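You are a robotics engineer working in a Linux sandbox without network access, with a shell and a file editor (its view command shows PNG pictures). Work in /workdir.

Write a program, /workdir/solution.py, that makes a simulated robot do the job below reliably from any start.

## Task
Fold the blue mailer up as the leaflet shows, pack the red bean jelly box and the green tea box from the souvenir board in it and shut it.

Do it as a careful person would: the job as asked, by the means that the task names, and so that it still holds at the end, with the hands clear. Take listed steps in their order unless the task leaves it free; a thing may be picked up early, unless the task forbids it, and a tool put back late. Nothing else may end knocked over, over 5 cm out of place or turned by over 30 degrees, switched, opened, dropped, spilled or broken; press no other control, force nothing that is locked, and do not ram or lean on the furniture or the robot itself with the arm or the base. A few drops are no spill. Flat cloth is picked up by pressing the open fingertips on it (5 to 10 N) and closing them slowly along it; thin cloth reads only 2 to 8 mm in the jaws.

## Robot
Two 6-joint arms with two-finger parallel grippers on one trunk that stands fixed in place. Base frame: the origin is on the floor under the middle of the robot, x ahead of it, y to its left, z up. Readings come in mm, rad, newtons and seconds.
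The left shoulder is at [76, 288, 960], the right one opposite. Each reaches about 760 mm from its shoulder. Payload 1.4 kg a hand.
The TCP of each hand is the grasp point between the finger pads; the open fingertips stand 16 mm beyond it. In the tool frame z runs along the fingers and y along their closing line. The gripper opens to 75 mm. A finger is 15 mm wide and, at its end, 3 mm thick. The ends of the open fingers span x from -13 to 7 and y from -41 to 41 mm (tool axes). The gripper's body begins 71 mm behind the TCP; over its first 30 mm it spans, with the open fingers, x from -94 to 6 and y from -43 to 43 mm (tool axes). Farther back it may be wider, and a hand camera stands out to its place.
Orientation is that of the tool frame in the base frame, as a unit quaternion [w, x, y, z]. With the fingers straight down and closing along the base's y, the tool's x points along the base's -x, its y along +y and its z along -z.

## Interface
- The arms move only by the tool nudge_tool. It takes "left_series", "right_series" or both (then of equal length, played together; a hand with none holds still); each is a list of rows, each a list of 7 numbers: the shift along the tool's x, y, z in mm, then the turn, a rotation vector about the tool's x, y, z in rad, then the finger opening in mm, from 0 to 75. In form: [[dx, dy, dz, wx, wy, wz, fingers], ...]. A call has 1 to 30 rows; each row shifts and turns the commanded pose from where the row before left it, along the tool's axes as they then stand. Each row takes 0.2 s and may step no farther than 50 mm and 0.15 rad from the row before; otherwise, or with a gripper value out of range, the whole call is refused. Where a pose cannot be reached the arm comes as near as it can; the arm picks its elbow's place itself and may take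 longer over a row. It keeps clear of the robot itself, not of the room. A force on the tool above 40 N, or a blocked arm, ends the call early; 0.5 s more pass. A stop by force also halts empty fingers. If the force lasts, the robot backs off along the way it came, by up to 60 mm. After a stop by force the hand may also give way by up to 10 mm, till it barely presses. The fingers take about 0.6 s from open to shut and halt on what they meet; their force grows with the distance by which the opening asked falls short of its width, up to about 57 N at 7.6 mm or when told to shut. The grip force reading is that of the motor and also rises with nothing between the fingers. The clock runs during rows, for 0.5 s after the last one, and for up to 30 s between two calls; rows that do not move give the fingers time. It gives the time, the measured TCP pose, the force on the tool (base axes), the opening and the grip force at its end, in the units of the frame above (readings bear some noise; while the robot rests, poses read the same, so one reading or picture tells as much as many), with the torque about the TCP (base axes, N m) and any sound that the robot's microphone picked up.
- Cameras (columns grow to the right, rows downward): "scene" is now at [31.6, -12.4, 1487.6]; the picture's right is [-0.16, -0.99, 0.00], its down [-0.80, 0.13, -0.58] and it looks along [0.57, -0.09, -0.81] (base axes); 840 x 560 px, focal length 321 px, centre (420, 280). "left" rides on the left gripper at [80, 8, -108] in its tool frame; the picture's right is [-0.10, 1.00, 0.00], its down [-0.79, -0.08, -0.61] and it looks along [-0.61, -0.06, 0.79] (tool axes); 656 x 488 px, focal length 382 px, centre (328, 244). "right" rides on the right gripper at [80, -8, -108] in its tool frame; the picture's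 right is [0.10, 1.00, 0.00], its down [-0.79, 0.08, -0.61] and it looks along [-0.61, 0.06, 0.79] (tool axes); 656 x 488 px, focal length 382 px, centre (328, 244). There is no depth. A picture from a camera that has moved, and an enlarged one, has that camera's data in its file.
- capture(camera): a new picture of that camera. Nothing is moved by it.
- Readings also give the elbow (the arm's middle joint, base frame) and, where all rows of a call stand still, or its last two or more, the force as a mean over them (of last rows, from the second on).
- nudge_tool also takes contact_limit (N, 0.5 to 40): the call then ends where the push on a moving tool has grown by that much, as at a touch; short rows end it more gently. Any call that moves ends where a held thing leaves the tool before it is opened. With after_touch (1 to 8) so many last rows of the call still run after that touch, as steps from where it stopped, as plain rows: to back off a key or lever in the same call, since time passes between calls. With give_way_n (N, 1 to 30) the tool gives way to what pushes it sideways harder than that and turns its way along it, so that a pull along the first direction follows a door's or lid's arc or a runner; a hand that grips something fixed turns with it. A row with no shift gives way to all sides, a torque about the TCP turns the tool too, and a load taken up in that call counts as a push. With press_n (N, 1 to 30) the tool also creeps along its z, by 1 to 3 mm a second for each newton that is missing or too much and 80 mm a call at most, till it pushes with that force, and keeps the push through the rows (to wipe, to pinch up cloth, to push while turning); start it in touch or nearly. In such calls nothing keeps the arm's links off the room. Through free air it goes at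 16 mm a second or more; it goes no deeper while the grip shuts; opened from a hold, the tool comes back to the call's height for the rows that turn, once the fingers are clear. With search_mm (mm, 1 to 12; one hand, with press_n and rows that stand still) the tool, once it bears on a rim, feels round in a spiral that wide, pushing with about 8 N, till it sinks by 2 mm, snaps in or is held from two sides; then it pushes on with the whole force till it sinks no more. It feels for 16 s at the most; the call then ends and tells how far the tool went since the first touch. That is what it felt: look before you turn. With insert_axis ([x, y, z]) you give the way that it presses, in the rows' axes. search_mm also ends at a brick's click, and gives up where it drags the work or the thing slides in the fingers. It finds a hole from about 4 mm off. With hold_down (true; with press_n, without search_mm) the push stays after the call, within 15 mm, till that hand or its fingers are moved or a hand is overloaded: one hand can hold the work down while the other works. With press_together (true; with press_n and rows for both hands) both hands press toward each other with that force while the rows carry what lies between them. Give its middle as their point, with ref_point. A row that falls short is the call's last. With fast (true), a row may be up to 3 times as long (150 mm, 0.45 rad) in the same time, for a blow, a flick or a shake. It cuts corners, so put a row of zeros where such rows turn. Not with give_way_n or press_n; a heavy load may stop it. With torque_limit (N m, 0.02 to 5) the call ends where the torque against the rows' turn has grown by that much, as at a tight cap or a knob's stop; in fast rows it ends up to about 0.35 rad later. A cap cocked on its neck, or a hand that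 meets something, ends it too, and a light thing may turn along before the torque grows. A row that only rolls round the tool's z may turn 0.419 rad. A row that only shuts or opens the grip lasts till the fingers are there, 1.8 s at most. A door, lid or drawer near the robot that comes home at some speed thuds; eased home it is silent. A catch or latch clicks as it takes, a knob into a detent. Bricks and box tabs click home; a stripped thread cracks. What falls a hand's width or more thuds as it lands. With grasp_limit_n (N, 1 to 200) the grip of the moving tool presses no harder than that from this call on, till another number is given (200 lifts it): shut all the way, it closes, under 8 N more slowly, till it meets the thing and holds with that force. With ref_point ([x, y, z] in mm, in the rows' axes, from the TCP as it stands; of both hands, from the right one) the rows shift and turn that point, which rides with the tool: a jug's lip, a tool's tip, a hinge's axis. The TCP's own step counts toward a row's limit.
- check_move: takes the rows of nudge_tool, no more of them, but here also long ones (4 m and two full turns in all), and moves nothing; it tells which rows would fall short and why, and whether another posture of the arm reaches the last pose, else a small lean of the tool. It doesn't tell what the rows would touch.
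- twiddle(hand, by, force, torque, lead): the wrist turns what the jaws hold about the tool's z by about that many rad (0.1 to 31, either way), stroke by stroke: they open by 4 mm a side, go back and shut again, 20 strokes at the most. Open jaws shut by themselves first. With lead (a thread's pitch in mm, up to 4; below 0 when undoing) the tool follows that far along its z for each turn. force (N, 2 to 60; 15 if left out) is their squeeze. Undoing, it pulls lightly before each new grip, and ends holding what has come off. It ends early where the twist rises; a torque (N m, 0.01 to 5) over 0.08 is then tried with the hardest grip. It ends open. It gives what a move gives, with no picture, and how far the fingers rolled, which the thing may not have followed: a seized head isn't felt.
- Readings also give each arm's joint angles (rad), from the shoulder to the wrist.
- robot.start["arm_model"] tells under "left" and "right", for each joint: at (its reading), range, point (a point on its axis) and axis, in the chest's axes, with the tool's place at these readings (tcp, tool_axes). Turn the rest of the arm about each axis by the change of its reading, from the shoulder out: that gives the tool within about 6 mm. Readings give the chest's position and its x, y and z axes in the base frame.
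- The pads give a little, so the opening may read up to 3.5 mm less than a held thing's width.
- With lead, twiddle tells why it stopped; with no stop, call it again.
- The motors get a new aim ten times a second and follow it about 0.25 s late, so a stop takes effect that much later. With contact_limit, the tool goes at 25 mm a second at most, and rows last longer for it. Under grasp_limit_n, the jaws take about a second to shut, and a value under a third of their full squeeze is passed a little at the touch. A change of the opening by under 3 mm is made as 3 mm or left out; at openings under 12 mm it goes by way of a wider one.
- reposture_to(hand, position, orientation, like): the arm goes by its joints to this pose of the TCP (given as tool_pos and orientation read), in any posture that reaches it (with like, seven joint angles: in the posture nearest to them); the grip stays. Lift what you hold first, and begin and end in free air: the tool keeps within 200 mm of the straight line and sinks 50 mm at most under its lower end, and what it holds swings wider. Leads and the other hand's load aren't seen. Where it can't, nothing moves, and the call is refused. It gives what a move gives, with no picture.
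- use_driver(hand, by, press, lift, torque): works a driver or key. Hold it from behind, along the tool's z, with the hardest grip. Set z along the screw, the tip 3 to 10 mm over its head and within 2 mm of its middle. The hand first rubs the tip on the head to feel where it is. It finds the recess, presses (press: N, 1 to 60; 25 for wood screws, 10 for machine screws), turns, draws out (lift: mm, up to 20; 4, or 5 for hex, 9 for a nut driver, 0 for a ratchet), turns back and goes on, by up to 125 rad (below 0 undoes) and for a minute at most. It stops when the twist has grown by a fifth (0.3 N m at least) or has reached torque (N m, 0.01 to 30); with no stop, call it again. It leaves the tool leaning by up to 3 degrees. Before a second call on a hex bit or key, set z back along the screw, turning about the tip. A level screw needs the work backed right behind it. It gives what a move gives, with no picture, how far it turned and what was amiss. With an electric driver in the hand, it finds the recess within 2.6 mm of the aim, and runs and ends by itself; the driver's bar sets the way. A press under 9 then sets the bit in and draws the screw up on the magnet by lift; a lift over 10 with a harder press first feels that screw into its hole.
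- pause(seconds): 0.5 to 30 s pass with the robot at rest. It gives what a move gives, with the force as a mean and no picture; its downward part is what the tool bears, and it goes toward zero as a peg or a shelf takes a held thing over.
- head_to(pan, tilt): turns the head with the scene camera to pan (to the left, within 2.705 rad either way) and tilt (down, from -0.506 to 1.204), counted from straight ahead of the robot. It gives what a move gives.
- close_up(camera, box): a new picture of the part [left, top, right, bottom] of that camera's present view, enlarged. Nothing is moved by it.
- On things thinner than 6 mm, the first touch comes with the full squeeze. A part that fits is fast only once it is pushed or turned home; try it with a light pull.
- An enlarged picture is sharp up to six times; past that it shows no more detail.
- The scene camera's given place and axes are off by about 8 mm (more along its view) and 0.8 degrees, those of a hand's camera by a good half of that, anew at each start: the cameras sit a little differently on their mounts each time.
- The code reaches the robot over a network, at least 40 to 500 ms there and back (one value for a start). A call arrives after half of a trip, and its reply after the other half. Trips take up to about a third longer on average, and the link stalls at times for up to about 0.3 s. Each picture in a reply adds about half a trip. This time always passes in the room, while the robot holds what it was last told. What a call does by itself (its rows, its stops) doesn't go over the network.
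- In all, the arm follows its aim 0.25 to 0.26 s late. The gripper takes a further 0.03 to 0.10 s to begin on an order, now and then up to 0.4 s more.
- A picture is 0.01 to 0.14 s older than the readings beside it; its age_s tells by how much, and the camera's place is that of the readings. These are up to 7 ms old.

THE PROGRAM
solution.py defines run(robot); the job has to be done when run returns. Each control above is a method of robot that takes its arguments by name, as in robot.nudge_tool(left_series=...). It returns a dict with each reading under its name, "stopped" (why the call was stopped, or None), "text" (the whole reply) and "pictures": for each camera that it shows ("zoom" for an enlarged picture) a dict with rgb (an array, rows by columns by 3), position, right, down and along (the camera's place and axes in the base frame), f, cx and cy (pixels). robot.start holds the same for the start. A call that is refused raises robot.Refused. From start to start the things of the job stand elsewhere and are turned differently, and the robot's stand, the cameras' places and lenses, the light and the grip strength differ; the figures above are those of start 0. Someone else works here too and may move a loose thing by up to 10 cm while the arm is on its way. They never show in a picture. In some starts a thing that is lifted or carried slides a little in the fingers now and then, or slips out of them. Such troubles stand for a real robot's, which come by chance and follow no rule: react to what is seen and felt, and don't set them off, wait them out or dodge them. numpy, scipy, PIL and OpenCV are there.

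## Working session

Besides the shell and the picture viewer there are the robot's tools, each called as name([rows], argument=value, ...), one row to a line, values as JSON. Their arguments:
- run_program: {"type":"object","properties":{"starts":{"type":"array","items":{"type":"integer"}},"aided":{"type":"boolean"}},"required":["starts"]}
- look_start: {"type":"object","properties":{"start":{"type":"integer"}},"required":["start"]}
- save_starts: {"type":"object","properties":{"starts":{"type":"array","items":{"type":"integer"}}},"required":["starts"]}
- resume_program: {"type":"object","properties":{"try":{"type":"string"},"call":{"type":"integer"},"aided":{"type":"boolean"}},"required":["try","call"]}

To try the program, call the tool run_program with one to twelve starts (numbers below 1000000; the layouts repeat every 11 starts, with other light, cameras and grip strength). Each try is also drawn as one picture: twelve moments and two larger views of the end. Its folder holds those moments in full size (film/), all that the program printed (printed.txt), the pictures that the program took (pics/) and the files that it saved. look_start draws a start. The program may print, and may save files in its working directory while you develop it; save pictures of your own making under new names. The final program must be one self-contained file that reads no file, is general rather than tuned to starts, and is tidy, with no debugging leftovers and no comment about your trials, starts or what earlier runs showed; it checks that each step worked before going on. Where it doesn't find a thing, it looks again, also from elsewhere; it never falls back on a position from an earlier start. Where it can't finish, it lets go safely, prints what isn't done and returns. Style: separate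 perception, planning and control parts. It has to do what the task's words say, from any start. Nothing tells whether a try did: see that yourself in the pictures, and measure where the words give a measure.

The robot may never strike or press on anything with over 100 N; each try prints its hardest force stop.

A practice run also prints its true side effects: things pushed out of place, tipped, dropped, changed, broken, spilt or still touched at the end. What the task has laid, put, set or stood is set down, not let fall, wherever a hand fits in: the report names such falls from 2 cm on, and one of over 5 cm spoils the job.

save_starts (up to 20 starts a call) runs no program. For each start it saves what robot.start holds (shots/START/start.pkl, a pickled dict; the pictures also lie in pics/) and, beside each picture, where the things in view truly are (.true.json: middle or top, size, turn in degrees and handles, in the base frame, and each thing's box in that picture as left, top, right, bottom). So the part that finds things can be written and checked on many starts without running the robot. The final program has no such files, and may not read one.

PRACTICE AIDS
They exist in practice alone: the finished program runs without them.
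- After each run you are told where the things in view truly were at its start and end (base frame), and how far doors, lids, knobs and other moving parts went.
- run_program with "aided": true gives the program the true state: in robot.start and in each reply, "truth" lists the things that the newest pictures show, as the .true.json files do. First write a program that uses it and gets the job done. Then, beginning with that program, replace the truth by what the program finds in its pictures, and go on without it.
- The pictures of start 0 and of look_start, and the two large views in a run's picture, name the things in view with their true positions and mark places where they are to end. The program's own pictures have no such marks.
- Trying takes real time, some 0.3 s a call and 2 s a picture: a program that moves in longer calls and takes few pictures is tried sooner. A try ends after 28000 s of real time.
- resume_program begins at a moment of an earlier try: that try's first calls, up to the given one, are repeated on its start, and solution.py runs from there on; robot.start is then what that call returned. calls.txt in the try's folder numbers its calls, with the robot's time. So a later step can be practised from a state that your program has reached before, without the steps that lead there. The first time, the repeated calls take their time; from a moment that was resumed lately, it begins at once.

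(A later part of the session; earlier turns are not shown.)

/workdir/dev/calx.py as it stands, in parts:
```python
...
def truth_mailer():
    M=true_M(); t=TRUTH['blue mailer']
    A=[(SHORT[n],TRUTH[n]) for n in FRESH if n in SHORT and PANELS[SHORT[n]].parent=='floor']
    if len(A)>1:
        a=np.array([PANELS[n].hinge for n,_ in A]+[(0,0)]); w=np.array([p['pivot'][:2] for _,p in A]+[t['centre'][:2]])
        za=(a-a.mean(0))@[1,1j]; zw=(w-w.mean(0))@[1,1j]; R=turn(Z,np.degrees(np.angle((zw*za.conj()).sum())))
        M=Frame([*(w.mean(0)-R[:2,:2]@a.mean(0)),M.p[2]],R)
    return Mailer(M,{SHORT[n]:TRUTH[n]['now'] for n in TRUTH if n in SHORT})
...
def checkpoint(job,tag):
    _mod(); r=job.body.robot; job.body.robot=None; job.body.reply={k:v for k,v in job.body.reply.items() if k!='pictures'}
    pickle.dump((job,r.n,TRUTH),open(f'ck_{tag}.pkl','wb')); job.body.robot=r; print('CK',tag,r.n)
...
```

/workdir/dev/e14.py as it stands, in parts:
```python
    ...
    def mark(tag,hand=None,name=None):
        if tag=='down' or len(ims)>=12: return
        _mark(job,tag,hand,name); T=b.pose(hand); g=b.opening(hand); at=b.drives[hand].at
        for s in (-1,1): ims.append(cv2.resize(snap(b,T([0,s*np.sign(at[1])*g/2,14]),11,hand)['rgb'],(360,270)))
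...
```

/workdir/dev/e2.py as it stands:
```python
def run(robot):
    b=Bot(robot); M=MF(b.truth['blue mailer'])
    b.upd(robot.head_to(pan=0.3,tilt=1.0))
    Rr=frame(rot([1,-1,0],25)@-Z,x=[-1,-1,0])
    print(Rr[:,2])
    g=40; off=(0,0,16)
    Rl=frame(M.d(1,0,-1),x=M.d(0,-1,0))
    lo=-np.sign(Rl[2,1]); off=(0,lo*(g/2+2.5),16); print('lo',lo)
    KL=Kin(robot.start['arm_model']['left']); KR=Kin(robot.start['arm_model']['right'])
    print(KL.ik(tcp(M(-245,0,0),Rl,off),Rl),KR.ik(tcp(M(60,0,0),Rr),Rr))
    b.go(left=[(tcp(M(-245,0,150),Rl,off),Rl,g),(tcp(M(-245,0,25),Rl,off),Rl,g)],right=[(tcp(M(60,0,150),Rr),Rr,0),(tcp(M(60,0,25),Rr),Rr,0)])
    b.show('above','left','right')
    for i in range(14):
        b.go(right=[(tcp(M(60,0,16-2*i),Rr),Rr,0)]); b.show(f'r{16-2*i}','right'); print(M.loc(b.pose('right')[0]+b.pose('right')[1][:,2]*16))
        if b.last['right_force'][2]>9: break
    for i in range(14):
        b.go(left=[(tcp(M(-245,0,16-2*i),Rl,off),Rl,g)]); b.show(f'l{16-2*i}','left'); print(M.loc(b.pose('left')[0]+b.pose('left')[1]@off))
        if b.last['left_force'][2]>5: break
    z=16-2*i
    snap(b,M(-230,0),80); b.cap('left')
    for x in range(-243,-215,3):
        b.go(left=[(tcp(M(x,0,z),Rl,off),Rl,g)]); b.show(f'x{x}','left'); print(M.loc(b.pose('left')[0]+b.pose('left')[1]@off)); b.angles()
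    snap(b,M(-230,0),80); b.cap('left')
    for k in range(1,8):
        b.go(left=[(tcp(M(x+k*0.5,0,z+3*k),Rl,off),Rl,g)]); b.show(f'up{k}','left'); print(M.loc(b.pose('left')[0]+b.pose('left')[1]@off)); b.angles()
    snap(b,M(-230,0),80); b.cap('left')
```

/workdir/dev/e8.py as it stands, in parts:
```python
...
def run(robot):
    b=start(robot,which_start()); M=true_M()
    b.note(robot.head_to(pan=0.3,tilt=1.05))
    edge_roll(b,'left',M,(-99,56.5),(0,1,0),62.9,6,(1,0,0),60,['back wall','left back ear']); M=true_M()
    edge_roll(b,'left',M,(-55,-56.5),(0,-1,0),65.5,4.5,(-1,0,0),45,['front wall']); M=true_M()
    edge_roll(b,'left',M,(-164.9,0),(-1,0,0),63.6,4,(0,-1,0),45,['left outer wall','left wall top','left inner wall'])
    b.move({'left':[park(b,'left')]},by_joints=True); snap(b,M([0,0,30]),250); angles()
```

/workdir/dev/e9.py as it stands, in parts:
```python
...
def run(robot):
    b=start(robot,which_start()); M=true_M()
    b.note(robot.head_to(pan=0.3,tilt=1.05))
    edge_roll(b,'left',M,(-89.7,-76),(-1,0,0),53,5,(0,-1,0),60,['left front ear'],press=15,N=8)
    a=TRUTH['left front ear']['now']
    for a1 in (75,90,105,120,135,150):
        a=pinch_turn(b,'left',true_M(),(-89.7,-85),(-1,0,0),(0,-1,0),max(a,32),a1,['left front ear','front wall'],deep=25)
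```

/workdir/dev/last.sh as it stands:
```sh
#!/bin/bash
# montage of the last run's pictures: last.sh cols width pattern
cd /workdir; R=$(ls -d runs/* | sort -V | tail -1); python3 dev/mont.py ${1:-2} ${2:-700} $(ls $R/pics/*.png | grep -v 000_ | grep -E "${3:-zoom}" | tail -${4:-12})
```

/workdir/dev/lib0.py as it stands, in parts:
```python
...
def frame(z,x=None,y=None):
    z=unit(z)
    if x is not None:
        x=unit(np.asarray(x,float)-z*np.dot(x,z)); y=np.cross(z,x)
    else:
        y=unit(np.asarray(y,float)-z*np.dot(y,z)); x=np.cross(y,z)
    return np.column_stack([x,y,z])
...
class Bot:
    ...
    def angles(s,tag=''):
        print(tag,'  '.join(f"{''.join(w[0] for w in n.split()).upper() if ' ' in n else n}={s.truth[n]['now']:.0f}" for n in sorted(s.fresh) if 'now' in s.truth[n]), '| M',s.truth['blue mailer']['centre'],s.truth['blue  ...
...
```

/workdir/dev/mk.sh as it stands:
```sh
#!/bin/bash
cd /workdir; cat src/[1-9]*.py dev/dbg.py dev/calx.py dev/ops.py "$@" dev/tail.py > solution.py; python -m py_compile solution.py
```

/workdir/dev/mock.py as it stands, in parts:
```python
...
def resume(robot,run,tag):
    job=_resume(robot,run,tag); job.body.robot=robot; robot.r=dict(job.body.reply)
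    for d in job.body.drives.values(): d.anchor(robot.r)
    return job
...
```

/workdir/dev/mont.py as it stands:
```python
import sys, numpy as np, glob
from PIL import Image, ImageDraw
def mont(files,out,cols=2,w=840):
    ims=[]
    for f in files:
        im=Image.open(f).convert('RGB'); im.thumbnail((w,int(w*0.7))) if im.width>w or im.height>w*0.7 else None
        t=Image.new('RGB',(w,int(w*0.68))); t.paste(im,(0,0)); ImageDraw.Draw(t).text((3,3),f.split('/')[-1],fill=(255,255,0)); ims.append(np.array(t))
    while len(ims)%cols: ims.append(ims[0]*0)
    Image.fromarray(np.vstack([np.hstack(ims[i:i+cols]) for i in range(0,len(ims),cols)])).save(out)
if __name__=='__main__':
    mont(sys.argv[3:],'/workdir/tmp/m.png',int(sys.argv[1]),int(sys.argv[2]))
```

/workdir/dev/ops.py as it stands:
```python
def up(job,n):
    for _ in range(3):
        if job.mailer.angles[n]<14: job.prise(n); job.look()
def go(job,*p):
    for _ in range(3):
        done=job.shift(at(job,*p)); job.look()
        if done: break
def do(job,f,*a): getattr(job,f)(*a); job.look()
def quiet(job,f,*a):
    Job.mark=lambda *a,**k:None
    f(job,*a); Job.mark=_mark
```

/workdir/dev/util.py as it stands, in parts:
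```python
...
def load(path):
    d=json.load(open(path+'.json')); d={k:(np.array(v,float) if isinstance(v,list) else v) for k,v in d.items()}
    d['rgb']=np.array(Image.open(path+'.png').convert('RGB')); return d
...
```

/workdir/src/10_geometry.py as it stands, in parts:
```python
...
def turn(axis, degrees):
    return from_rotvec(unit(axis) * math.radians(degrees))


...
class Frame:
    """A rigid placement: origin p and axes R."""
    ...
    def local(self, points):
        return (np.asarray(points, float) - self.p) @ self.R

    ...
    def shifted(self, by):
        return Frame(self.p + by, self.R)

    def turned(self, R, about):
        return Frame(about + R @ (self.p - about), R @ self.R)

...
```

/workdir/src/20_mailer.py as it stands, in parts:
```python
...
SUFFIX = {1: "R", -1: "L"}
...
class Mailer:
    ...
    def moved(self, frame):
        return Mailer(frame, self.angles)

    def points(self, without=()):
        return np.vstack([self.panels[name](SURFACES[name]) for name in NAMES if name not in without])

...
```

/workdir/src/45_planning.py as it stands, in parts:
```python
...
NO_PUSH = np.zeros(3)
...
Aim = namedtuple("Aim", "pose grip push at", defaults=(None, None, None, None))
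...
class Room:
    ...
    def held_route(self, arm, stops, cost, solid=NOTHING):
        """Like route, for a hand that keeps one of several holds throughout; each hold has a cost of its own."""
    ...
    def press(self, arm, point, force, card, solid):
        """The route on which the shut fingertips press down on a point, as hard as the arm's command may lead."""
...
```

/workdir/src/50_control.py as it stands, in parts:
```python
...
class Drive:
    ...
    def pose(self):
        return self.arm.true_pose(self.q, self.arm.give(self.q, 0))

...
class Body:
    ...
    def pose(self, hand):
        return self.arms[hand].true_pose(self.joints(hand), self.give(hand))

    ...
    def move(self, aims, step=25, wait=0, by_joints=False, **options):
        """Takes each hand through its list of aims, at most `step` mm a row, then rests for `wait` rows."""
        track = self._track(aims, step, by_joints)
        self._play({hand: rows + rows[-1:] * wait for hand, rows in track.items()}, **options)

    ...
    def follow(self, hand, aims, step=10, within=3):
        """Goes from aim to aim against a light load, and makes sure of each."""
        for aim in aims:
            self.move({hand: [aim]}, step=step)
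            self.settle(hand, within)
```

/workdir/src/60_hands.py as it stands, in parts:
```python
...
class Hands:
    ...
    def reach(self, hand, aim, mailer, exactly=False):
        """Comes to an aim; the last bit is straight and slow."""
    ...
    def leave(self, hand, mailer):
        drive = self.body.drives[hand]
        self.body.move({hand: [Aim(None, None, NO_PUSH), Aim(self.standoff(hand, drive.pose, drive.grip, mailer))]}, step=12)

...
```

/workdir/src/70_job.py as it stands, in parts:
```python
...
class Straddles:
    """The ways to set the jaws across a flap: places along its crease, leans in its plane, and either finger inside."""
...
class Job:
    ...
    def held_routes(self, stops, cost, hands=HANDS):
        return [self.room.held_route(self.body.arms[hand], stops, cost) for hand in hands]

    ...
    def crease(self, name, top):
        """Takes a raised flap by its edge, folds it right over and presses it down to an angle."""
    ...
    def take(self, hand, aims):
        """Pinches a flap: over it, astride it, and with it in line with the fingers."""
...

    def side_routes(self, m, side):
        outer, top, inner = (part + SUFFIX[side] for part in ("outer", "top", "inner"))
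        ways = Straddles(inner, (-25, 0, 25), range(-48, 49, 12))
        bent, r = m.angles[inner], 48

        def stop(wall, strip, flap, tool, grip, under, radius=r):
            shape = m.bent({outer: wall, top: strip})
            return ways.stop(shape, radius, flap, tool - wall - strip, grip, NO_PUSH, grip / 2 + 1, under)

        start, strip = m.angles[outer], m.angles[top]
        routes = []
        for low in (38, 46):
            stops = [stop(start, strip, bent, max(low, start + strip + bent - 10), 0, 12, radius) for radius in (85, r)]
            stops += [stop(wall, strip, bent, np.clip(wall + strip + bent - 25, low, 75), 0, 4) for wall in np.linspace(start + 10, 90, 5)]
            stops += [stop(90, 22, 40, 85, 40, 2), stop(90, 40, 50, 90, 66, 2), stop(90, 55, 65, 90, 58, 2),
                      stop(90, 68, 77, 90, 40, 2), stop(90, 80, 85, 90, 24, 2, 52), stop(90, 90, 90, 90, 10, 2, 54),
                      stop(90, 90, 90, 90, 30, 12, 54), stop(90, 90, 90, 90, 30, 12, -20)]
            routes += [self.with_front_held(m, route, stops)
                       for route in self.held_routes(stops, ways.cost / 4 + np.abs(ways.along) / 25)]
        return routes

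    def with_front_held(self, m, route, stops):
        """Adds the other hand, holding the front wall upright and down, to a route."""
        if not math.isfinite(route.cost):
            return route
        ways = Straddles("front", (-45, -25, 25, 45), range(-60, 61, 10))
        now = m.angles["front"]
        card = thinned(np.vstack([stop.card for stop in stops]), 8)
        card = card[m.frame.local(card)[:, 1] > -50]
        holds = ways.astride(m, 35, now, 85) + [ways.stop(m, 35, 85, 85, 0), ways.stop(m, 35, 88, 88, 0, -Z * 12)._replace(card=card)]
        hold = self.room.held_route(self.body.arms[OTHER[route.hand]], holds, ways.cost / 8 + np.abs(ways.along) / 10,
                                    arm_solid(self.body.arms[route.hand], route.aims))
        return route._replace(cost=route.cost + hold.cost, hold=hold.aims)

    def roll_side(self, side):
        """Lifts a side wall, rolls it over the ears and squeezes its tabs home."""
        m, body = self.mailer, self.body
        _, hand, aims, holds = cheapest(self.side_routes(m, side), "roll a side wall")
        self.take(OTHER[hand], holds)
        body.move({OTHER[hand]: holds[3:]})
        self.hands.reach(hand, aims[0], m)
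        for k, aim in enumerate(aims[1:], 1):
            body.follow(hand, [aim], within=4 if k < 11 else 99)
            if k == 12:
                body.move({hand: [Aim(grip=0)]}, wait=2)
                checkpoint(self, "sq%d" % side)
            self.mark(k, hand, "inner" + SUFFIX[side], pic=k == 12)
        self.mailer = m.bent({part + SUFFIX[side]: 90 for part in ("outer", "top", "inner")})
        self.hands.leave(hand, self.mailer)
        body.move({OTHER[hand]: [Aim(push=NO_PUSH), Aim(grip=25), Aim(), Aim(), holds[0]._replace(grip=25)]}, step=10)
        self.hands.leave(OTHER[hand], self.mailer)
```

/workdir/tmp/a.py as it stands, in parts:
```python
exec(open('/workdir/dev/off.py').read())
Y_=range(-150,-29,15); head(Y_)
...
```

```bash
cd /workdir; cat > tmp/t.py <<'EOF'
exec(open('/workdir/dev/off.py').read())
L=pickle.load(open('runs/047_start10/log.pkl','rb'))
k=0
for D,r in L[-14:]:
    T={t['name'].replace('blue mailer ',''):t for t in r.get('truth',[])}
    if 'left inner wall' in T and T['left inner wall']['now']!=k:
        k=T['left inner wall']['now']; t=T['blue mailer']; M=Frame(np.array(t['centre'])-[0,0,1.5],turn(Z,t['yaw'])); print(t['centre'],t['yaw'],r['left_force'])
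        for n in ('left outer wall','left wall top','left inner wall','left front ear','left back ear','front wall'):
            if n in T: print('  ',n,T[n]['now'],M.local(T[n]['centre']),M.local(T[n]['pivot']),T[n].get('size'))
print(T['left front ear']); print(T['left inner wall'])
EOF
python tmp/t.py; dev/last.sh 2 656 left 4
```

```text
[404.0, 179.0, 747.0] -87.0 [4.7, 6.5, -0.2]
   left outer wall 53.8 [-112.1    0.9   27.5] [-93.1   0.9   1.5] None
   left wall top 8.7 [-133.1    1.    57.5] [-131.1    0.9   53.5] None
   left inner wall 33.3 [-131.1    0.9   91.5] [-135.1    1.1   59.5] None
   left front ear 94.8 [-87.8 -32.4  33.5] [-90.1 -57.4  34.5] None
   left back ear 91.7 [-89.1  38.7  36.5] [-89.8  63.8  34.5] None
   front wall 87.4 [ -0.  -58.1  33.5] [  0.1 -56.1   1.5] None
[404.0, 179.0, 747.0] -87.0 [-3.7, 0.9, -3.2]
   left outer wall 75.1 [-102.1    0.3   33.5] [-93.1   0.9   1.5] None
   left wall top 8.1 [-110.1    0.8   67.5] [-110.1    0.8   64.5] None
   left inner wall 31.7 [-97.1   1.1 100.5] [-111.1    0.8   70.5] None
   left front ear 94.8 [-87.8 -32.4  33.5] [-90.1 -57.4  34.5] None
   left back ear 91.7 [-89.1  38.7  36.5] [-89.8  63.8  34.5] None
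   front wall 87.4 [ -0.  -58.1  33.5] [  0.1 -56.1   1.5] None
[404.0, 179.0, 747.0] -87.0 [-0.7, 0.3, 3.8]
   left outer wall 90.5 [-93.1   0.9  34.5] [-93.1   0.9   1.5] None
   left wall top 13.9 [-92.1   0.8  69.5] [-93.1   0.9  66.5] None
   left inner wall 45.1 [-63.1   0.3  89.5] [-91.1   0.8  72.5] None
   left front ear 94.8 [-87.8 -32.4  33.5] [-90.1 -57.4  34.5] None
   left back ear 91.7 [-89.   39.7  37.5] [-89.7  64.8  33.5] None
   front wall 87.5 [ -0.  -58.1  33.5] [  0.1 -56.1   1.5] None
[404.0, 179.0, 747.0] -87.0 [-1.8, 1.7, 3.0]
   left outer wall 90.5 [-93.1   0.9  34.5] [-93.1   0.9   1.5] None
   left wall top 13.5 [-92.1   0.8  69.5] [-93.1   0.9  66.5] None
   left inner wall 48.4 [-63.1   0.3  87.5] [-91.1   0.8  72.5] None
   left front ear 94.8 [-87.8 -32.4  33.5] [-90.1 -57.4  34.5] None
   left back ear 91.7 [-89.   39.7  37.5] [-89.7  64.8  33.5] None
   front wall 87.5 [ -0.  -58.1  33.5] [  0.1 -56.1   1.5] None
[404.0, 179.0, 747.0] -87.0 [-2.0, 1.8, 3.6]
   left outer wall 87.4 [-95.1   1.   34.5] [-93.1   0.9   1.5] None
   left wall top 15.0 [-95.1   1.   69.5] [-96.1   1.   66.5] None
   left inner wall 76.8 [-63.1   0.3  73.5] [-95.1   1.   72.5] None
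   left front ear 94.8 [-87.8 -32.4  33.5] [-90.1 -57.4  34.5] None
   left back ear 91.7 [-89.   39.7  37.5] [-89.7  64.8  33.5] None
   front wall 87.5 [ -0.  -58.1  33.5] [  0.1 -56.1   1.5] None
[404.0, 179.0, 747.0] -87.0 [-1.9, -0.1, 9.1]
   left outer wall 90.5 [-93.1   0.9  34.5] [-93.1   0.9   1.5] None
   left wall top 11.1 [-92.1   0.8  69.5] [-93.1   0.9  66.5] None
   left inner wall 98.4 [-61.1   0.2  62.5] [-91.1   0.8  73.5] None
   left front ear 94.8 [-87.8 -32.4  33.5] [-90.1 -57.4  34.5] None
   left back ear 133.9 [-71.9  41.8  33.5] [-89.   59.7  34.5] None
   front wall 87.5 [ -0.  -58.1  33.5] [  0.1 -56.1   1.5] None
[404.0, 179.0, 747.0] -87.0 [-1.1, -3.3, 10.7]
   left outer wall 90.8 [-93.1   0.9  34.5] [-93.1   0.9   1.5] None
   left wall top 12.0 [-91.1   0.8  69.5] [-92.1   0.8  66.5] None
   left inner wall 97.7 [-61.1   0.2  61.5] [-91.1   0.8  73.5] None
   left front ear 103.7 [-83.8 -32.7  33.5] [-90.1 -57.4  34.5] None
   left back ear 134.7 [-71.9  41.8  33.5] [-89.   59.7  34.5] None
   front wall 87.4 [ -0.  -58.1  33.5] [  0.1 -56.1   1.5] None
[404.0, 179.0, 747.0] -87.0 [-2.2, -1.5, 13.4]
   left outer wall 90.9 [-93.1   0.9  34.5] [-93.1   0.9   1.5] None
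   left wall top 12.2 [-91.1   0.8  69.5] [-92.1   0.8  66.5] None
   left inner wall 97.9 [-61.1   0.2  61.5] [-91.1   0.8  73.5] None
   left front ear 106.4 [-82.8 -32.7  33.5] [-90.1 -57.4  34.5] None
   left back ear 134.0 [-72.   40.8  33.5] [-89.   58.7  34.5] None
   front wall 87.4 [ -0.  -58.1  33.5] [  0.1 -56.1   1.5] None
[404.0, 179.0, 747.0] -87.0 [-6.8, 0.2, 29.4]
   left outer wall 91.6 [-92.1   0.8  34.5] [-93.1   0.9   1.5] None
   left wall top -4.3 [-92.1   0.8  69.5] [-91.1   0.8  66.5] None
   left inner wall 114.0 [-62.1   0.2  61.5] [-92.1   0.8  73.5] None
   left front ear 132.1 [-73.2 -39.2  33.5] [-90.1 -57.4  34.5] None
   left back ear 130.0 [-73.   39.9  33.5] [-89.   59.7  34.5] None
   front wall 87.1 [ -0.  -58.1  33.5] [ -0.9 -56.    1.5] None
[404.0, 179.0, 747.0] -87.0 [-10.4, 2.5, 34.5]
   left outer wall 91.6 [-92.1   0.8  34.5] [-93.1   0.9   1.5] None
   left wall top -5.2 [-92.1   0.8  69.5] [-91.1   0.8  66.5] None
   left inner wall 115.2 [-62.1   0.2  61.5] [-92.1   0.8  73.5] None
   left front ear 130.9 [-74.1 -38.2  33.5] [-90.1 -57.4  34.5] None
   left back ear 128.8 [-74.   39.9  33.5] [-89.   59.7  34.5] None
   front wall 87.1 [ -0.  -58.1  33.5] [ -0.9 -56.    1.5] None
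[404.0, 179.0, 747.0] -87.0 [-9.9, 2.5, 34.2]
   left outer wall 91.6 [-92.1   0.8  34.5] [-93.1   0.9   1.5] None
   left wall top -5.3 [-92.1   0.8  69.5] [-91.1   0.8  66.5] None
   left inner wall 115.7 [-62.1   0.2  61.5] [-92.1   0.8  73.5] None
   left front ear 129.7 [-74.1 -38.2  33.5] [-90.1 -57.4  34.5] None
   left back ear 127.8 [-74.1  38.9  33.5] [-89.   59.7  34.5] None
   front wall 87.1 [ -0.  -58.1  33.5] [ -0.9 -56.    1.5] None
[404.0, 179.0, 747.0] -87.0 [-9.2, 3.7, 33.9]
   left outer wall 91.5 [-92.1   0.8  34.5] [-93.1   0.9   1.5] None
   left wall top -5.3 [-92.1   0.8  69.5] [-92.1   0.8  66.5] None
   left inner wall 116.2 [-62.1   0.2  60.5] [-92.1   0.8  73.5] None
   left front ear 128.4 [-75.1 -38.1  33.5] [-90.1 -57.4  34.5] None
   left back ear 126.7 [-75.1  39.   33.5] [-89.   59.7  34.5] None
   front wall 87.2 [ -0.  -58.1  33.5] [ -0.9 -56.    1.5] None
[405.0, 179.0, 747.0] -87.0 [-1.8, 0.7, 3.1]
   left outer wall 90.3 [-93.1   0.9  34.5] [-94.1   0.9   1.5] None
   left wall top 6.9 [-93.1   0.9  70.5] [-93.1   0.9  66.5] None
   left inner wall 108.8 [-64.1   0.4  59.5] [-92.1   0.8  73.5] None
   left front ear 101.8 [-85.8 -32.6  33.5] [-91.1 -57.3  34.5] None
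   left back ear 98.4 [-86.3  35.6  35.5] [-89.9  60.8  34.5] None
   front wall 87.5 [ -1.  -58.   33.5] [ -1.  -57.    1.5] None
{'name': 'blue mailer left front ear', 'centre': [368.0, 263.0, 779.0], 'handles': [[387.0, 259.0, 776.0]], 'moves': 'turns', 'axis': [0.04, 0.0, -1.0], 'pivot': [343.0, 267.0, 780.0], 'now': 101.8, 'shut_open': [90.0, 0.0]}
{'name': 'blue mailer left inner wall', 'centre': [402.0, 243.0, 805.0], 'handles': [[403.0, 221.0, 794.0]], 'moves': 'turns', 'axis': [1.0, 0.04, 0.0], 'pivot': [401.0, 271.0, 819.0], 'now': 108.8, 'shut_open': [90.0, 0.0]}
```

View /workdir/tmp/m.png

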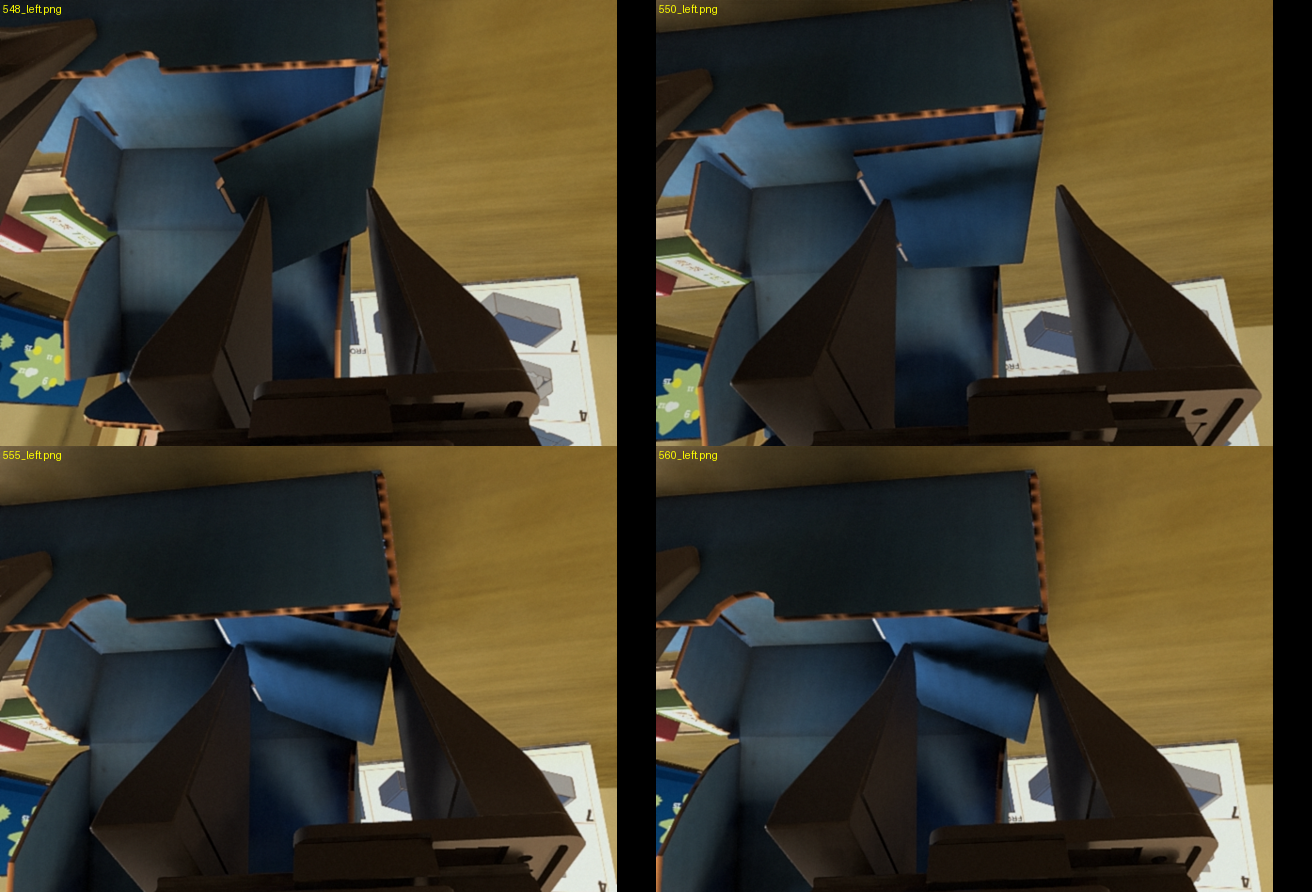

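```bash
cd /workdir; python - <<'EOF'
s=open('/workdir/src/70_job.py').read()
a=s.index('    def side_routes'); b=s.index('    def with_front_held')
s=s[:a]+'''    def side_routes(self, m, side):
        outer, top, inner = (part + SUFFIX[side] for part in ("outer", "top", "inner"))
        ways = Straddles(inner, (-25, -12, 0, 12, 25), range(-48, 49, 12))
        start, strip, bent = (m.angles[name] for name in (outer, top, inner))

        def stop(wall, strip, flap, radius, tool=90, grip=0, under=3, force=0):
            shape = m.bent({outer: wall, top: strip})
            push = shape.crease(inner).R @ turn(X, flap) @ Z * force
            return ways.stop(shape, radius, flap, tool - wall - strip, grip, push, grip / 2 + 1, under)

        routes = []
        for low in (38, 46):
            stops = [stop(start, strip, bent, radius, max(low, start + strip + bent - 10), under=12) for radius in (85, 48)]
            stops += [stop(wall, strip, bent, radius, np.clip(wall + strip + bent - 35, low, 75))
                      for wall, radius in zip(np.linspace(start + 10, 88, 5), (48, 48, 45, 30, 14))]
            stops += [stop(90, 20, 28, 12, 75, force=5), stop(90, 42, 30, 12, 80, force=6), stop(90, 64, 32, 12, 85, under=2, force=6),
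                      stop(90, 66, 32, 40, grip=56, under=2, force=2), stop(90, 68, 50, 44, grip=50, under=2, force=2),
                      stop(90, 72, 68, 48, grip=40, under=2), stop(90, 80, 82, 52, grip=25, under=2), stop(90, 90, 90, 54, grip=10, under=2),
                      stop(90, 90, 90, 54, grip=30, under=12), stop(90, 90, 90, -20, grip=30, under=12)]
            routes += [self.with_front_held(m, route, stops)
                       for route in self.held_routes(stops, ways.cost / 4 + np.abs(ways.along) / 25)]
        return routes

'''+s[b:]
s=s.replace('''            body.follow(hand, [aim], within=4 if k < 11 else 99)
            if k == 12:''','''            body.follow(hand, [aim], within=4 if k < 7 else 99)
            if k == 14:''').replace('pic=k == 12','pic=k == 14')
open('/workdir/src/70_job.py','w').write(s)
EOF
cat > dev/e21.py <<'EOF'
def run(robot):
    job=resume(robot,'047','d'); do(job,'roll_side',-1); checkpoint(job,'e')
EOF
dev/mk.sh dev/e21.py; python dev/mock.py dev/e21.py 10
```

```text
start 10 [roll a side wall: l14] ok 36 calls 60s cpu 1
```

resume_program(try="047_start10", call=463, aided=true)

```text
start 10: the program ran to its end; ended at 1295 s after 57 calls; force stops 0; side effects: none; picture: runs/048_start10/film.png
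truly, at the start (base frame, mm): blue mailer middle [426.0, 267.0, 747.0], turned -61.0 degrees; red bean jelly box middle [577.0, -98.0, 762.0], turned 8.0 degrees; blue mailer inside top [430.0, 269.0, 748.0], turned -61.0 degrees; green tea box middle [564.0, -5.0, 761.0], turned 8.0 degrees; blue mailer front wall middle [349.0, 224.0, 747.0], turned to 0.0 degrees (shut 90.0, open 0.0); blue mailer left front ear middle [294.0, 325.0, 747.0], turned to -0.0 degrees (shut 90.0, open 0.0); blue mailer left outer wall middle [365.0, 377.0, 747.0], turned to -0.0 degrees (shut 90.0, open 0.0); blue mailer right front ear middle [406.0, 124.0, 747.0], turned to -0.0 degrees (shut 90.0, open 0.0); blue mailer left wall top middle [347.0, 409.0, 747.0], turned to 0.0 degrees (shut 90.0, open 0.0); blue mailer left inner wall middle [330.0, 439.0, 747.0], turned to 0.0 degrees (shut 90.0, open 0.0); blue mailer right outer wall middle [488.0, 157.0, 747.0], turned to -0.0 degrees (shut 90.0, open 0.0); blue mailer back wall middle [504.0, 311.0, 747.0], turned to -0.0 degrees (shut 90.0, open 0.0); blue mailer left back ear middle [447.0, 411.0, 747.0], turned to 0.0 degrees (shut 90.0, open 0.0); blue mailer right wall top middle [505.0, 126.0, 747.0], turned to 0.0 degrees (shut 90.0, open 0.0); blue mailer right back ear middle [559.0, 210.0, 747.0], turned to 0.0 degrees (shut 90.0, open 0.0); blue mailer right inner wall middle [523.0, 95.0, 747.0], turned to 0.0 degrees (shut 90.0, open 0.0)
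truly, at the end (base frame, mm): blue mailer middle [405.0, 180.0, 747.0], turned -87.0 degrees; red bean jelly box middle [577.0, -98.0, 762.0], turned 8.0 degrees; blue mailer inside top [409.0, 180.0, 748.0], turned -87.0 degrees; green tea box middle [564.0, -5.0, 761.0], turned 8.0 degrees; blue mailer left inner wall middle [400.0, 296.0, 822.0], turned to 0.5 degrees (shut 90.0, open 0.0); blue mailer left wall top middle [399.0, 318.0, 794.0], turned to 84.5 degrees (shut 90.0, open 0.0); blue mailer left front ear middle [368.0, 271.0, 779.0], turned to 83.4 degrees (shut 90.0, open 0.0); blue mailer left outer wall middle [400.0, 297.0, 769.0], turned to 43.4 degrees (shut 90.0, open 0.0); blue mailer left lid wing middle [471.0, 263.0, 871.0], turned to 95.7 degrees (shut 90.0, open 0.0); blue mailer left back ear middle [438.0, 273.0, 781.0], turned to 86.9 degrees (shut 90.0, open 0.0); blue mailer tuck flap middle [493.0, 184.0, 921.0], turned to 93.8 degrees (shut 90.0, open 0.0); blue mailer front wall middle [348.0, 177.0, 779.0], turned to 87.4 degrees (shut 90.0, open 0.0); blue mailer lid middle [496.0, 184.0, 860.0], turned to -17.6 degrees (shut 90.0, open 0.0); blue mailer back wall middle [467.0, 183.0, 779.0], turned to 81.3 degrees (shut 90.0, open 0.0); blue mailer right lid wing middle [478.0, 103.0, 871.0], turned to 94.7 degrees (shut 90.0, open 0.0)
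truly, parts that move: blue mailer front wall turns from 90 (shut) to 0 (open) degrees: 0 at the start, 0 to 158.1 on the way, 87.4 at the end; blue mailer left front ear turns from 90 (shut) to 0 (open) degrees: -0 at the start, -61.3 to 172 on the way, 83.4 at the end; blue mailer left outer wall turns from 90 (shut) to 0 (open) degrees: -0 at the start, -0.7 to 90.6 on the way, 43.4 at the end; blue mailer right front ear turns from 90 (shut) to 0 (open) degrees: -0 at the start, -61.3 to 172 on the way, 92.3 at the end; blue mailer left wall top turns from 90 (shut) to 0 (open) degrees: 0 at the start, -1.4 to 143 on the way, 84.5 at the end; blue mailer left inner wall turns from 90 (shut) to 0 (open) degrees: 0 at the start, -26.8 to 39.1 on the way, 0.5 at the end; blue mailer right outer wall turns from 90 (shut) to 0 (open) degrees: -0 at the start, -0 to 0.5 on the way, 0 at the end; blue mailer back wall turns from 90 (shut) to 0 (open) degrees: -0 at the start, -0 to 89.5 on the way, 81.3 at the end
1 [[-218.8  -18.     3.2] g0/38] back=79 bearL=92 bearR=93 fearL=95 fearR=92 front=88 innerL=15 wingR=95 x=404 y=179 yaw=-88
2 [[-212.9  -16.8   30.9] g0/38] innerL=23 outerL=6 topL=4
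3 [[-198.6  -18.4   65.7] g0/37] innerL=29 outerL=16 topL=7
4 [[-167.1  -19.    96.1] g0/38] innerL=35 outerL=34 topL=10 wingL=95
5 [[-129.   -18.7  100. ] g0/37] innerL=32 outerL=58
6 [[-98.4 -19.1  91.4] g0/38] innerL=25 outerL=82 topL=5 wingL=98
7 [[-86.6 -21.4  83.8] g0/38] innerL=29 outerL=91 topL=10 wingL=97
8 [[-81.5 -22.2  78.9] g0/37] innerL=39 topL=26
9 [[-77.7 -21.5  70.7] g0/38] bearL=96 topL=62
10 [[-80.3 -20.4  69.3] g56/1] bearL=84 innerL=32 outerL=63 topL=69
11 [[-93.3 -20.3  59.7] g51/2] bearL=77 innerL=27 outerL=47 topL=84
12 [[-109.6  -19.5   45.5] g40/5] back=83 bearL=71 fearL=83 innerL=20 outerL=28 topL=99
13 [[-109.3  -19.2   43.9] g31/53] bearL=76 fearL=77 innerL=-26 topL=142
CK sq-1 506
14 [[-111.8  -20.8   40.2] g31/51] fearL=76
15 [[-113.3  -18.    38. ] g32/22] bearL=80 fearL=72 innerL=-17 outerL=18 topL=139
16 [[-89.4 -18.3  90. ] g30/0] back=82 bearL=87 fearL=83 innerL=1 outerL=45 topL=87
LOOK  back=81 bearL=87 fearL=83 front=87 lid=-18 outerL=43 topL=84 tuck=94 wingL=96 wingR=95 x=405 y=180 yaw=-87
CK e 520
```

```bash
cd /workdir; python - <<'EOF'
s=open('/workdir/src/70_job.py').read()
a=s.index('            stops += [stop(wall, strip, bent, radius, np.clip'); b=s.index('            routes += [self.with_front_held')
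s=s[:a]+'''            stops += [stop(wall, strip, bent, radius, np.clip(wall + strip + bent - 35, low, 75), grip)
                      for wall, radius, grip in zip(np.linspace(start + 10, 88, 5), (48, 48, 45, 30, 14), (0, 15, 35, 52, 52))]
            stops += [stop(90, 20, 28, 12, 75, 52, force=5), stop(90, 42, 30, 12, 75, 52, force=6), stop(90, 64, 32, 12, 78, 52, under=2, force=6),
                      stop(90, 66, 32, 44, 80, 52, under=2, force=3), stop(90, 70, 48, 46, 84, 48, under=2, force=2),
                      stop(90, 74, 66, 48, 88, 39, under=2), stop(90, 80, 82, 52, grip=25, under=2), stop(90, 90, 90, 54, grip=10, under=2),
                      stop(90, 90, 90, 54, grip=30, under=12), stop(90, 90, 90, -20, grip=30, under=12)]
'''+s[b:]
open('/workdir/src/70_job.py','w').write(s)
EOF
dev/mk.sh dev/e21.py; python dev/mock.py dev/e21.py 10
```

```text
start 10 [roll a side wall: l14] ok 36 calls 60s cpu 2
```

resume_program(try="047_start10", call=463, aided=true)

```text
start 10: the program ran to its end; ended at 1294 s after 56 calls; force stops 0; side effects: none; picture: runs/049_start10/film.png
truly, at the start (base frame, mm): blue mailer middle [426.0, 267.0, 747.0], turned -61.0 degrees; red bean jelly box middle [577.0, -98.0, 762.0], turned 8.0 degrees; blue mailer inside top [430.0, 269.0, 748.0], turned -61.0 degrees; green tea box middle [564.0, -5.0, 761.0], turned 8.0 degrees; blue mailer front wall middle [349.0, 224.0, 747.0], turned to 0.0 degrees (shut 90.0, open 0.0); blue mailer left front ear middle [294.0, 325.0, 747.0], turned to -0.0 degrees (shut 90.0, open 0.0); blue mailer left outer wall middle [365.0, 377.0, 747.0], turned to -0.0 degrees (shut 90.0, open 0.0); blue mailer right front ear middle [406.0, 124.0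, 747.0], turned to -0.0 degrees (shut 90.0, open 0.0); blue mailer left wall top middle [347.0, 409.0, 747.0], turned to 0.0 degrees (shut 90.0, open 0.0); blue mailer left inner wall middle [330.0, 439.0, 747.0], turned to 0.0 degrees (shut 90.0, open 0.0); blue mailer right outer wall middle [488.0, 157.0, 747.0], turned to -0.0 degrees (shut 90.0, open 0.0); blue mailer back wall middle [504.0, 311.0, 747.0], turned to -0.0 degrees (shut 90.0, open 0.0); blue mailer left back ear middle [447.0, 411.0, 747.0], turned to 0.0 degrees (shut 90.0, open 0.0); blue mailer right wall top middle [505.0, 126.0, 747.0], turned to 0.0 degrees (shut 90.0, open 0.0); blue mailer right back ear middle [559.0, 210.0, 747.0], turned to 0.0 degrees (shut 90.0, open 0.0); blue mailer right inner wall middle [523.0, 95.0, 747.0], turned to 0.0 degrees (shut 90.0, open 0.0)
truly, at the end (base frame, mm): blue mailer middle [406.0, 180.0, 747.0], turned -88.0 degrees; red bean jelly box middle [577.0, -98.0, 762.0], turned 8.0 degrees; blue mailer inside top [410.0, 180.0, 748.0], turned -88.0 degrees; green tea box middle [564.0, -5.0, 761.0], turned 8.0 degrees; blue mailer left wall top middle [400.0, 314.0, 801.0], turned to 36.1 degrees (shut 90.0, open 0.0); blue mailer left inner wall middle [402.0, 284.0, 816.0], turned to 71.4 degrees (shut 90.0, open 0.0); blue mailer left outer wall middle [401.0, 294.0, 773.0], turned to 51.6 degrees (shut 90.0, open 0.0); blue mailer left front ear middle [369.0, 269.0, 779.0], turned to 90.0 degrees (shut 90.0, open 0.0); blue mailer left lid wing middle [473.0, 263.0, 871.0], turned to 96.4 degrees (shut 90.0, open 0.0); blue mailer left back ear middle [439.0, 272.0, 782.0], turned to 88.2 degrees (shut 90.0, open 0.0); blue mailer front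 wall middle [348.0, 178.0, 779.0], turned to 87.2 degrees (shut 90.0, open 0.0); blue mailer tuck flap middle [496.0, 184.0, 920.0], turned to 93.7 degrees (shut 90.0, open 0.0); blue mailer lid middle [498.0, 184.0, 860.0], turned to -17.6 degrees (shut 90.0, open 0.0); blue mailer back wall middle [468.0, 183.0, 779.0], turned to 80.8 degrees (shut 90.0, open 0.0); blue mailer right lid wing middle [480.0, 103.0, 871.0], turned to 94.7 degrees (shut 90.0, open 0.0)
truly, parts that move: blue mailer front wall turns from 90 (shut) to 0 (open) degrees: 0 at the start, 0 to 88 on the way, 87.2 at the end; blue mailer left front ear turns from 90 (shut) to 0 (open) degrees: -0 at the start, -0 to 94.9 on the way, 90 at the end; blue mailer left outer wall turns from 90 (shut) to 0 (open) degrees: -0 at the start, -0 to 90.6 on the way, 51.6 at the end; blue mailer right front ear turns from 90 (shut) to 0 (open) degrees: -0 at the start, -0 to 92.3 on the way, 92.3 at the end; blue mailer left wall top turns from 90 (shut) to 0 (open) degrees: 0 at the start, 0 to 67.2 on the way, 36.1 at the end; blue mailer left inner wall turns from 90 (shut) to 0 (open) degrees: 0 at the start, 0 to 121.1 on the way, 71.4 at the end; blue mailer right outer wall turns from 90 (shut) to 0 (open) degrees: -0 at the start, -0 to 0.2 on the way, -0 at the end; blue mailer back wall turns from 90 (shut) to 0 (open) degrees: -0 at the start, -0 to 81 on the way, 80.8 at the end
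1 [[-219.5  -19.3    2.9] g0/38] back=79 bearL=92 bearR=93 fearL=95 fearR=92 front=87 innerL=14 wingR=95 x=406 y=178 yaw=-88
2 [[-210.5  -19.    32.2] g0/38] innerL=23 outerL=7 topL=4
3 [[-201.1  -18.7   59.5] g15/0] innerL=28 outerL=18 topL=6
4 [[-180.7  -17.6   79.8] g35/0] innerL=32 outerL=34 topL=8 wingL=95
5 [[-148.2  -18.5   81. ] g52/0] outerL=58
6 [[-121.6  -18.9   80. ] g52/0] innerL=24 outerL=84 topL=5 wingL=100
7 [[-108.2  -19.7   77.4] g52/0] innerL=37 outerL=91 topL=13 wingL=96
8 [[-103.8  -19.8   70.9] g52/0] innerL=42 topL=32
9 [[-102.1  -19.6   63.9] g52/1] bearL=95 topL=60
10 [[-73.  -23.3  56.9] g52/0] bearL=97 innerL=38 topL=67
11 [[-71.4 -22.3  46.7] g48/0] innerL=54
12 [[-74.9 -20.5  36.5] g39/0] bearL=95 innerL=77 topL=62
13 [[-82.2 -16.7  25.3] g24/2] bearL=91 fearL=93 innerL=106 topL=55
CK sq-1 506
14 [[-90.9 -15.9  21.7] g8/52] back=81 fearL=90 innerL=121 lid=-18 topL=58
15 [[-88.3 -18.8  13.3] g30/0] bearL=89 innerL=112 topL=54
16 [[-90.2 -17.9  88.7] g30/0] innerL=71 outerL=52 topL=36
LOOK  back=81 bearL=88 fearL=90 front=87 innerL=71 lid=-18 outerL=52 topL=36 tuck=94 wingL=96 wingR=95 x=406 y=180 yaw=-88
CK e 519
```

```bash
cd /workdir; cat > dev/e22.py <<'EOF'
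def run(robot):
    job=resume(robot,'049','sq-1'); b=job.body; m=job.mailer.bent(dict(outerL=90,topL=60,innerL=120)); h='left'
    P=b.drives[h].pose; ax=m.frame.R[:,1]; c=m.frame([-90,0,40])
    b.move({h:[Aim(P,12)]},wait=1); job.mark('g12',h,'topL')
    b.move({h:[Aim(P,0)]},wait=2,grasp_limit_n=15); job.mark('g15N',h,'topL')
    for f in (8,16):
        b.move({h:[Aim(P,0,-Z*f)]},wait=2); job.mark(f'down{f}',h,'topL'); print(b.reply[h+'_force'])
    for a in (6,12):
        b.move({h:[Aim(P.turned(turn(ax,a),c),0,-Z*16)]},wait=2,step=10); job.mark(f'roll{a}',h,'topL',pic=True)
    b.move({h:[Aim(P,0,NO_PUSH)]},wait=2,step=10); job.mark('back',h,'topL')
    o='right'
    b.move({o: [Aim(push=NO_PUSH), Aim(grip=25), Aim(), Aim(), Aim(b.drives[o].pose.shifted(Z*45))]}, step=10)
    solid=job.hands.solid(o)
    for y in (30,40,20,48):
        r=job.room.press(b.arms[o],m.frame([-88,y,74]),20,m.points(),solid)
        print(y,r.cost)
        if math.isfinite(r.cost): break
    job.hands.reach(o,r.aims[0],m,exactly=True); job.mark('press',o,'topL',pic=True)
    job.hands.leave(o,m); job.mark('left',o,'topL')
    b.move({h:[Aim(P,30),Aim(),Aim(),Aim(P.shifted(Z*75))]},step=10); job.look(); checkpoint(job,'e')
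EOF
dev/mk.sh dev/e22.py; python dev/mock.py dev/e22.py 10
```

```text
start 10 [-3.6, -0.3, 12.0]
[-3.6, -0.3, 12.0]
30 inf
40 inf
20 inf
48 inf
EXC IndexError('list index out of range') [('run', 18)]
8 calls 14s cpu 0
```

resume_program(try="049_start10", call=506, aided=true)

```text
start 10: the program ran to its end; ended at 1300 s after 18 calls; force stops 0; side effects: parcel left side is still touched; parcel left inner is still touched; picture: runs/050_start10/film.png
truly, at the start (base frame, mm): blue mailer middle [426.0, 267.0, 747.0], turned -61.0 degrees; red bean jelly box middle [577.0, -98.0, 762.0], turned 8.0 degrees; blue mailer inside top [430.0, 269.0, 748.0], turned -61.0 degrees; green tea box middle [564.0, -5.0, 761.0], turned 8.0 degrees; blue mailer front wall middle [349.0, 224.0, 747.0], turned to 0.0 degrees (shut 90.0, open 0.0); blue mailer left front ear middle [294.0, 325.0, 747.0], turned to -0.0 degrees (shut 90.0, open 0.0); blue mailer left outer wall middle [365.0, 377.0, 747.0], turned to -0.0 degrees (shut 90.0, open 0.0); blue mailer right front ear middle [406.0, 124.0, 747.0], turned to -0.0 degrees (shut 90.0, open 0.0); blue mailer left wall top middle [347.0, 409.0, 747.0], turned to 0.0 degrees (shut 90.0, open 0.0); blue mailer left inner wall middle [330.0, 439.0, 747.0], turned to 0.0 degrees (shut 90.0, open 0.0); blue mailer right outer wall middle [488.0, 157.0, 747.0], turned to -0.0 degrees (shut 90.0, open 0.0); blue mailer back wall middle [504.0, 311.0, 747.0], turned to -0.0 degrees (shut 90.0, open 0.0); blue mailer left back ear middle [447.0, 411.0, 747.0], turned to 0.0 degrees (shut 90.0, open 0.0); blue mailer right wall top middle [505.0, 126.0, 747.0], turned to 0.0 degrees (shut 90.0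, open 0.0); blue mailer right back ear middle [559.0, 210.0, 747.0], turned to 0.0 degrees (shut 90.0, open 0.0); blue mailer right inner wall middle [523.0, 95.0, 747.0], turned to 0.0 degrees (shut 90.0, open 0.0)
truly, at the end (base frame, mm): blue mailer middle [406.0, 179.0, 747.0], turned -88.0 degrees; red bean jelly box middle [577.0, -98.0, 762.0], turned 8.0 degrees; blue mailer inside top [410.0, 179.0, 748.0], turned -88.0 degrees; green tea box middle [564.0, -5.0, 761.0], turned 8.0 degrees; blue mailer left front ear middle [370.0, 268.0, 779.0], turned to 89.9 degrees (shut 90.0, open 0.0); blue mailer left outer wall middle [403.0, 272.0, 780.0], turned to 90.4 degrees (shut 90.0, open 0.0); blue mailer left inner wall middle [403.0, 266.0, 783.0], turned to 118.8 degrees (shut 90.0, open 0.0); blue mailer left wall top middle [403.0, 269.0, 814.0], turned to 60.9 degrees (shut 90.0, open 0.0); blue mailer left back ear middle [439.0, 270.0, 781.0], turned to 90.0 degrees (shut 90.0, open 0.0); blue mailer front wall middle [348.0, 177.0, 779.0], turned to 87.3 degrees (shut 90.0, open 0.0); blue mailer right front ear middle [377.0, 89.0, 779.0], turned to 92.3 degrees (shut 90.0, open 0.0); blue mailer right back ear middle [446.0, 92.0, 781.0], turned to 92.9 degrees (shut 90.0, open 0.0); blue mailer back wall middle [468.0, 182.0, 779.0], turned to 81.7 degrees (shut 90.0, open 0.0); blue mailer left lid wing middle [472.0, 261.0, 871.0], turned to 96.4 degrees (shut 90.0, open 0.0); blue mailer right outer wall middle [411.0, 53.0, 747.0], turned to 0.2 degrees (shut 90.0, open 0.0); blue mailer right lid wing middle [478.0, 102.0, 871.0], turned to 94.7 degrees (shut 90.0, open 0.0)
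truly, parts that move: blue mailer front wall turns from 90 (shut) to 0 (open) degrees: 0 at the start, 0 to 88 on the way, 87.3 at the end; blue mailer left front ear turns from 90 (shut) to 0 (open) degrees: -0 at the start, -0 to 94.9 on the way, 89.9 at the end; blue mailer left outer wall turns from 90 (shut) to 0 (open) degrees: -0 at the start, -0 to 90.6 on the way, 90.4 at the end; blue mailer right front ear turns from 90 (shut) to 0 (open) degrees: -0 at the start, -0 to 92.3 on the way, 92.3 at the end; blue mailer left wall top turns from 90 (shut) to 0 (open) degrees: 0 at the start, 0 to 67.2 on the way, 60.9 at the end; blue mailer left inner wall turns from 90 (shut) to 0 (open) degrees: 0 at the start, 0 to 121.1 on the way, 118.8 at the end; blue mailer right outer wall turns from 90 (shut) to 0 (open) degrees: -0 at the start, -0 to 0.2 on the way, 0.2 at the end; blue mailer back wall turns from 90 (shut) to 0 (open) degrees: -0 at the start, -0 to 81.7 on the way, 81.7 at the end
g12 [[-88.8 -16.2  16.9] g12/1] back=81 bearL=90 bearR=93 fearL=90 fearR=92 front=87 innerL=120 outerL=90 topL=56 wingL=96 x=406 y=179 yaw=-88
g15N [[-91.3 -16.4  16. ] g9/15] topL=59
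down8 [[-91.7 -16.9  15. ] g9/15] 
[-0.3, -1.3, 12.5]
down16 [[-92.2 -17.4  14.1] g9/15] topL=61
[-1.2, -0.4, 20.1]
roll6 [[-92.2 -17.3  13.8] g10/18] innerL=118 lid=-18 wingR=95
roll12 [[-93.7 -17.5  12.9] g15/18] innerL=116 innerR=18 topL=64
back [[-90.8 -15.2  14.5] g9/16] innerL=119 topL=61
30 inf
40 inf
20 inf
48 inf
EXC IndexError('list index out of range') [('run', 1422)]
```

```bash
cd /workdir; cat > dev/e22.py <<'EOF'
def run(robot):
    job=resume(robot,'049','sq-1'); b=job.body; m=job.mailer=job.mailer.bent(dict(outerL=90,topL=60,innerL=120)).moved(job.mailer.frame.shifted([4,1,0])); h='left'
    P=b.drives[h].pose.shifted(Z*8); ax=m.frame.R[:,1]; c=m.frame([-90,0,40])
    b.move({h:[Aim(P,13)]},wait=1)
    o='right'
    b.move({o: [Aim(push=NO_PUSH), Aim(grip=25), Aim(), Aim(), Aim(b.drives[o].pose.shifted(Z*45))]}, step=10)
    solid=job.hands.solid(o); name='bearR'
    ways=Straddles(name,(-10,0,10),range(-150,151,10)); now=m.angles[name]
    st=ways.stop(m,32,now,now,18)
    stops=[st._replace(at=st.at+Z*45),st,st._replace(grip=0),ways.stop(m.bent({'back':90}),32,now,now,0,-Z*5)]
    r=job.room.held_route(b.arms[o],stops,((np.abs(ways.lean)-90)/20)**2,solid); print(r.cost)
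    job.take(o,r.aims); b.move({o:r.aims[3:]},step=5,wait=2); job.mark('upright',o,'back',pic=True)
    b.move({h:[Aim(P,0)]},wait=2,grasp_limit_n=15); job.mark('g15N',h,'topL')
    for f in (8,16,24):
        b.move({h:[Aim(P,0,-Z*f)]},wait=2); job.mark(f'down{f}',h,'topL'); print(b.reply[h+'_force'])
    for a in (6,12):
        b.move({h:[Aim(P.turned(turn(ax,a),c),0,-Z*16)]},wait=2,step=10); job.mark(f'roll{a}',h,'topL',pic=True)
    b.move({h:[Aim(P,0,NO_PUSH)]},wait=2,step=10); job.mark('back',h,'topL')
    b.move({h:[Aim(P,30),Aim(),Aim(),Aim(P.shifted(Z*75))]},step=10,grasp_limit_n=200); job.mark('free',h,'topL')
    b.move({o:[Aim(grip=20,push=NO_PUSH),Aim(),Aim(),r.aims[0]]},step=10); job.hands.leave(o,m)
    job.look(); checkpoint(job,'e')
EOF
dev/mk.sh dev/e22.py; python dev/mock.py dev/e22.py 10
```

```text
start 10 inf
EXC AttributeError("'NoneType' object has no attribute 'pose'") [('run', 12), ('take', 108), ('reach', 29)]
2 calls 4s cpu 0
```

```bash
cd /workdir; sed -i "s/name='bearR'/name='wingR'/; s/ways.stop(m.bent({'back':90}),32,now,now,0,-Z\*5)/ways.stop(m.bent({'back':90}),32,now,now,0,m.frame.R@[0,-3,0])/; s/((np.abs(ways.lean)-90)\/20)\*\*2/(ways.lean\/50)**2/" dev/e22.py; dev/mk.sh dev/e22.py; python dev/mock.py dev/e22.py 10
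```

```text
start 10 0.0
[-3.6, -0.3, 12.0]
[-3.6, -0.3, 12.0]
[-3.6, -0.3, 12.0]
ok 23 calls 46s cpu 1
```

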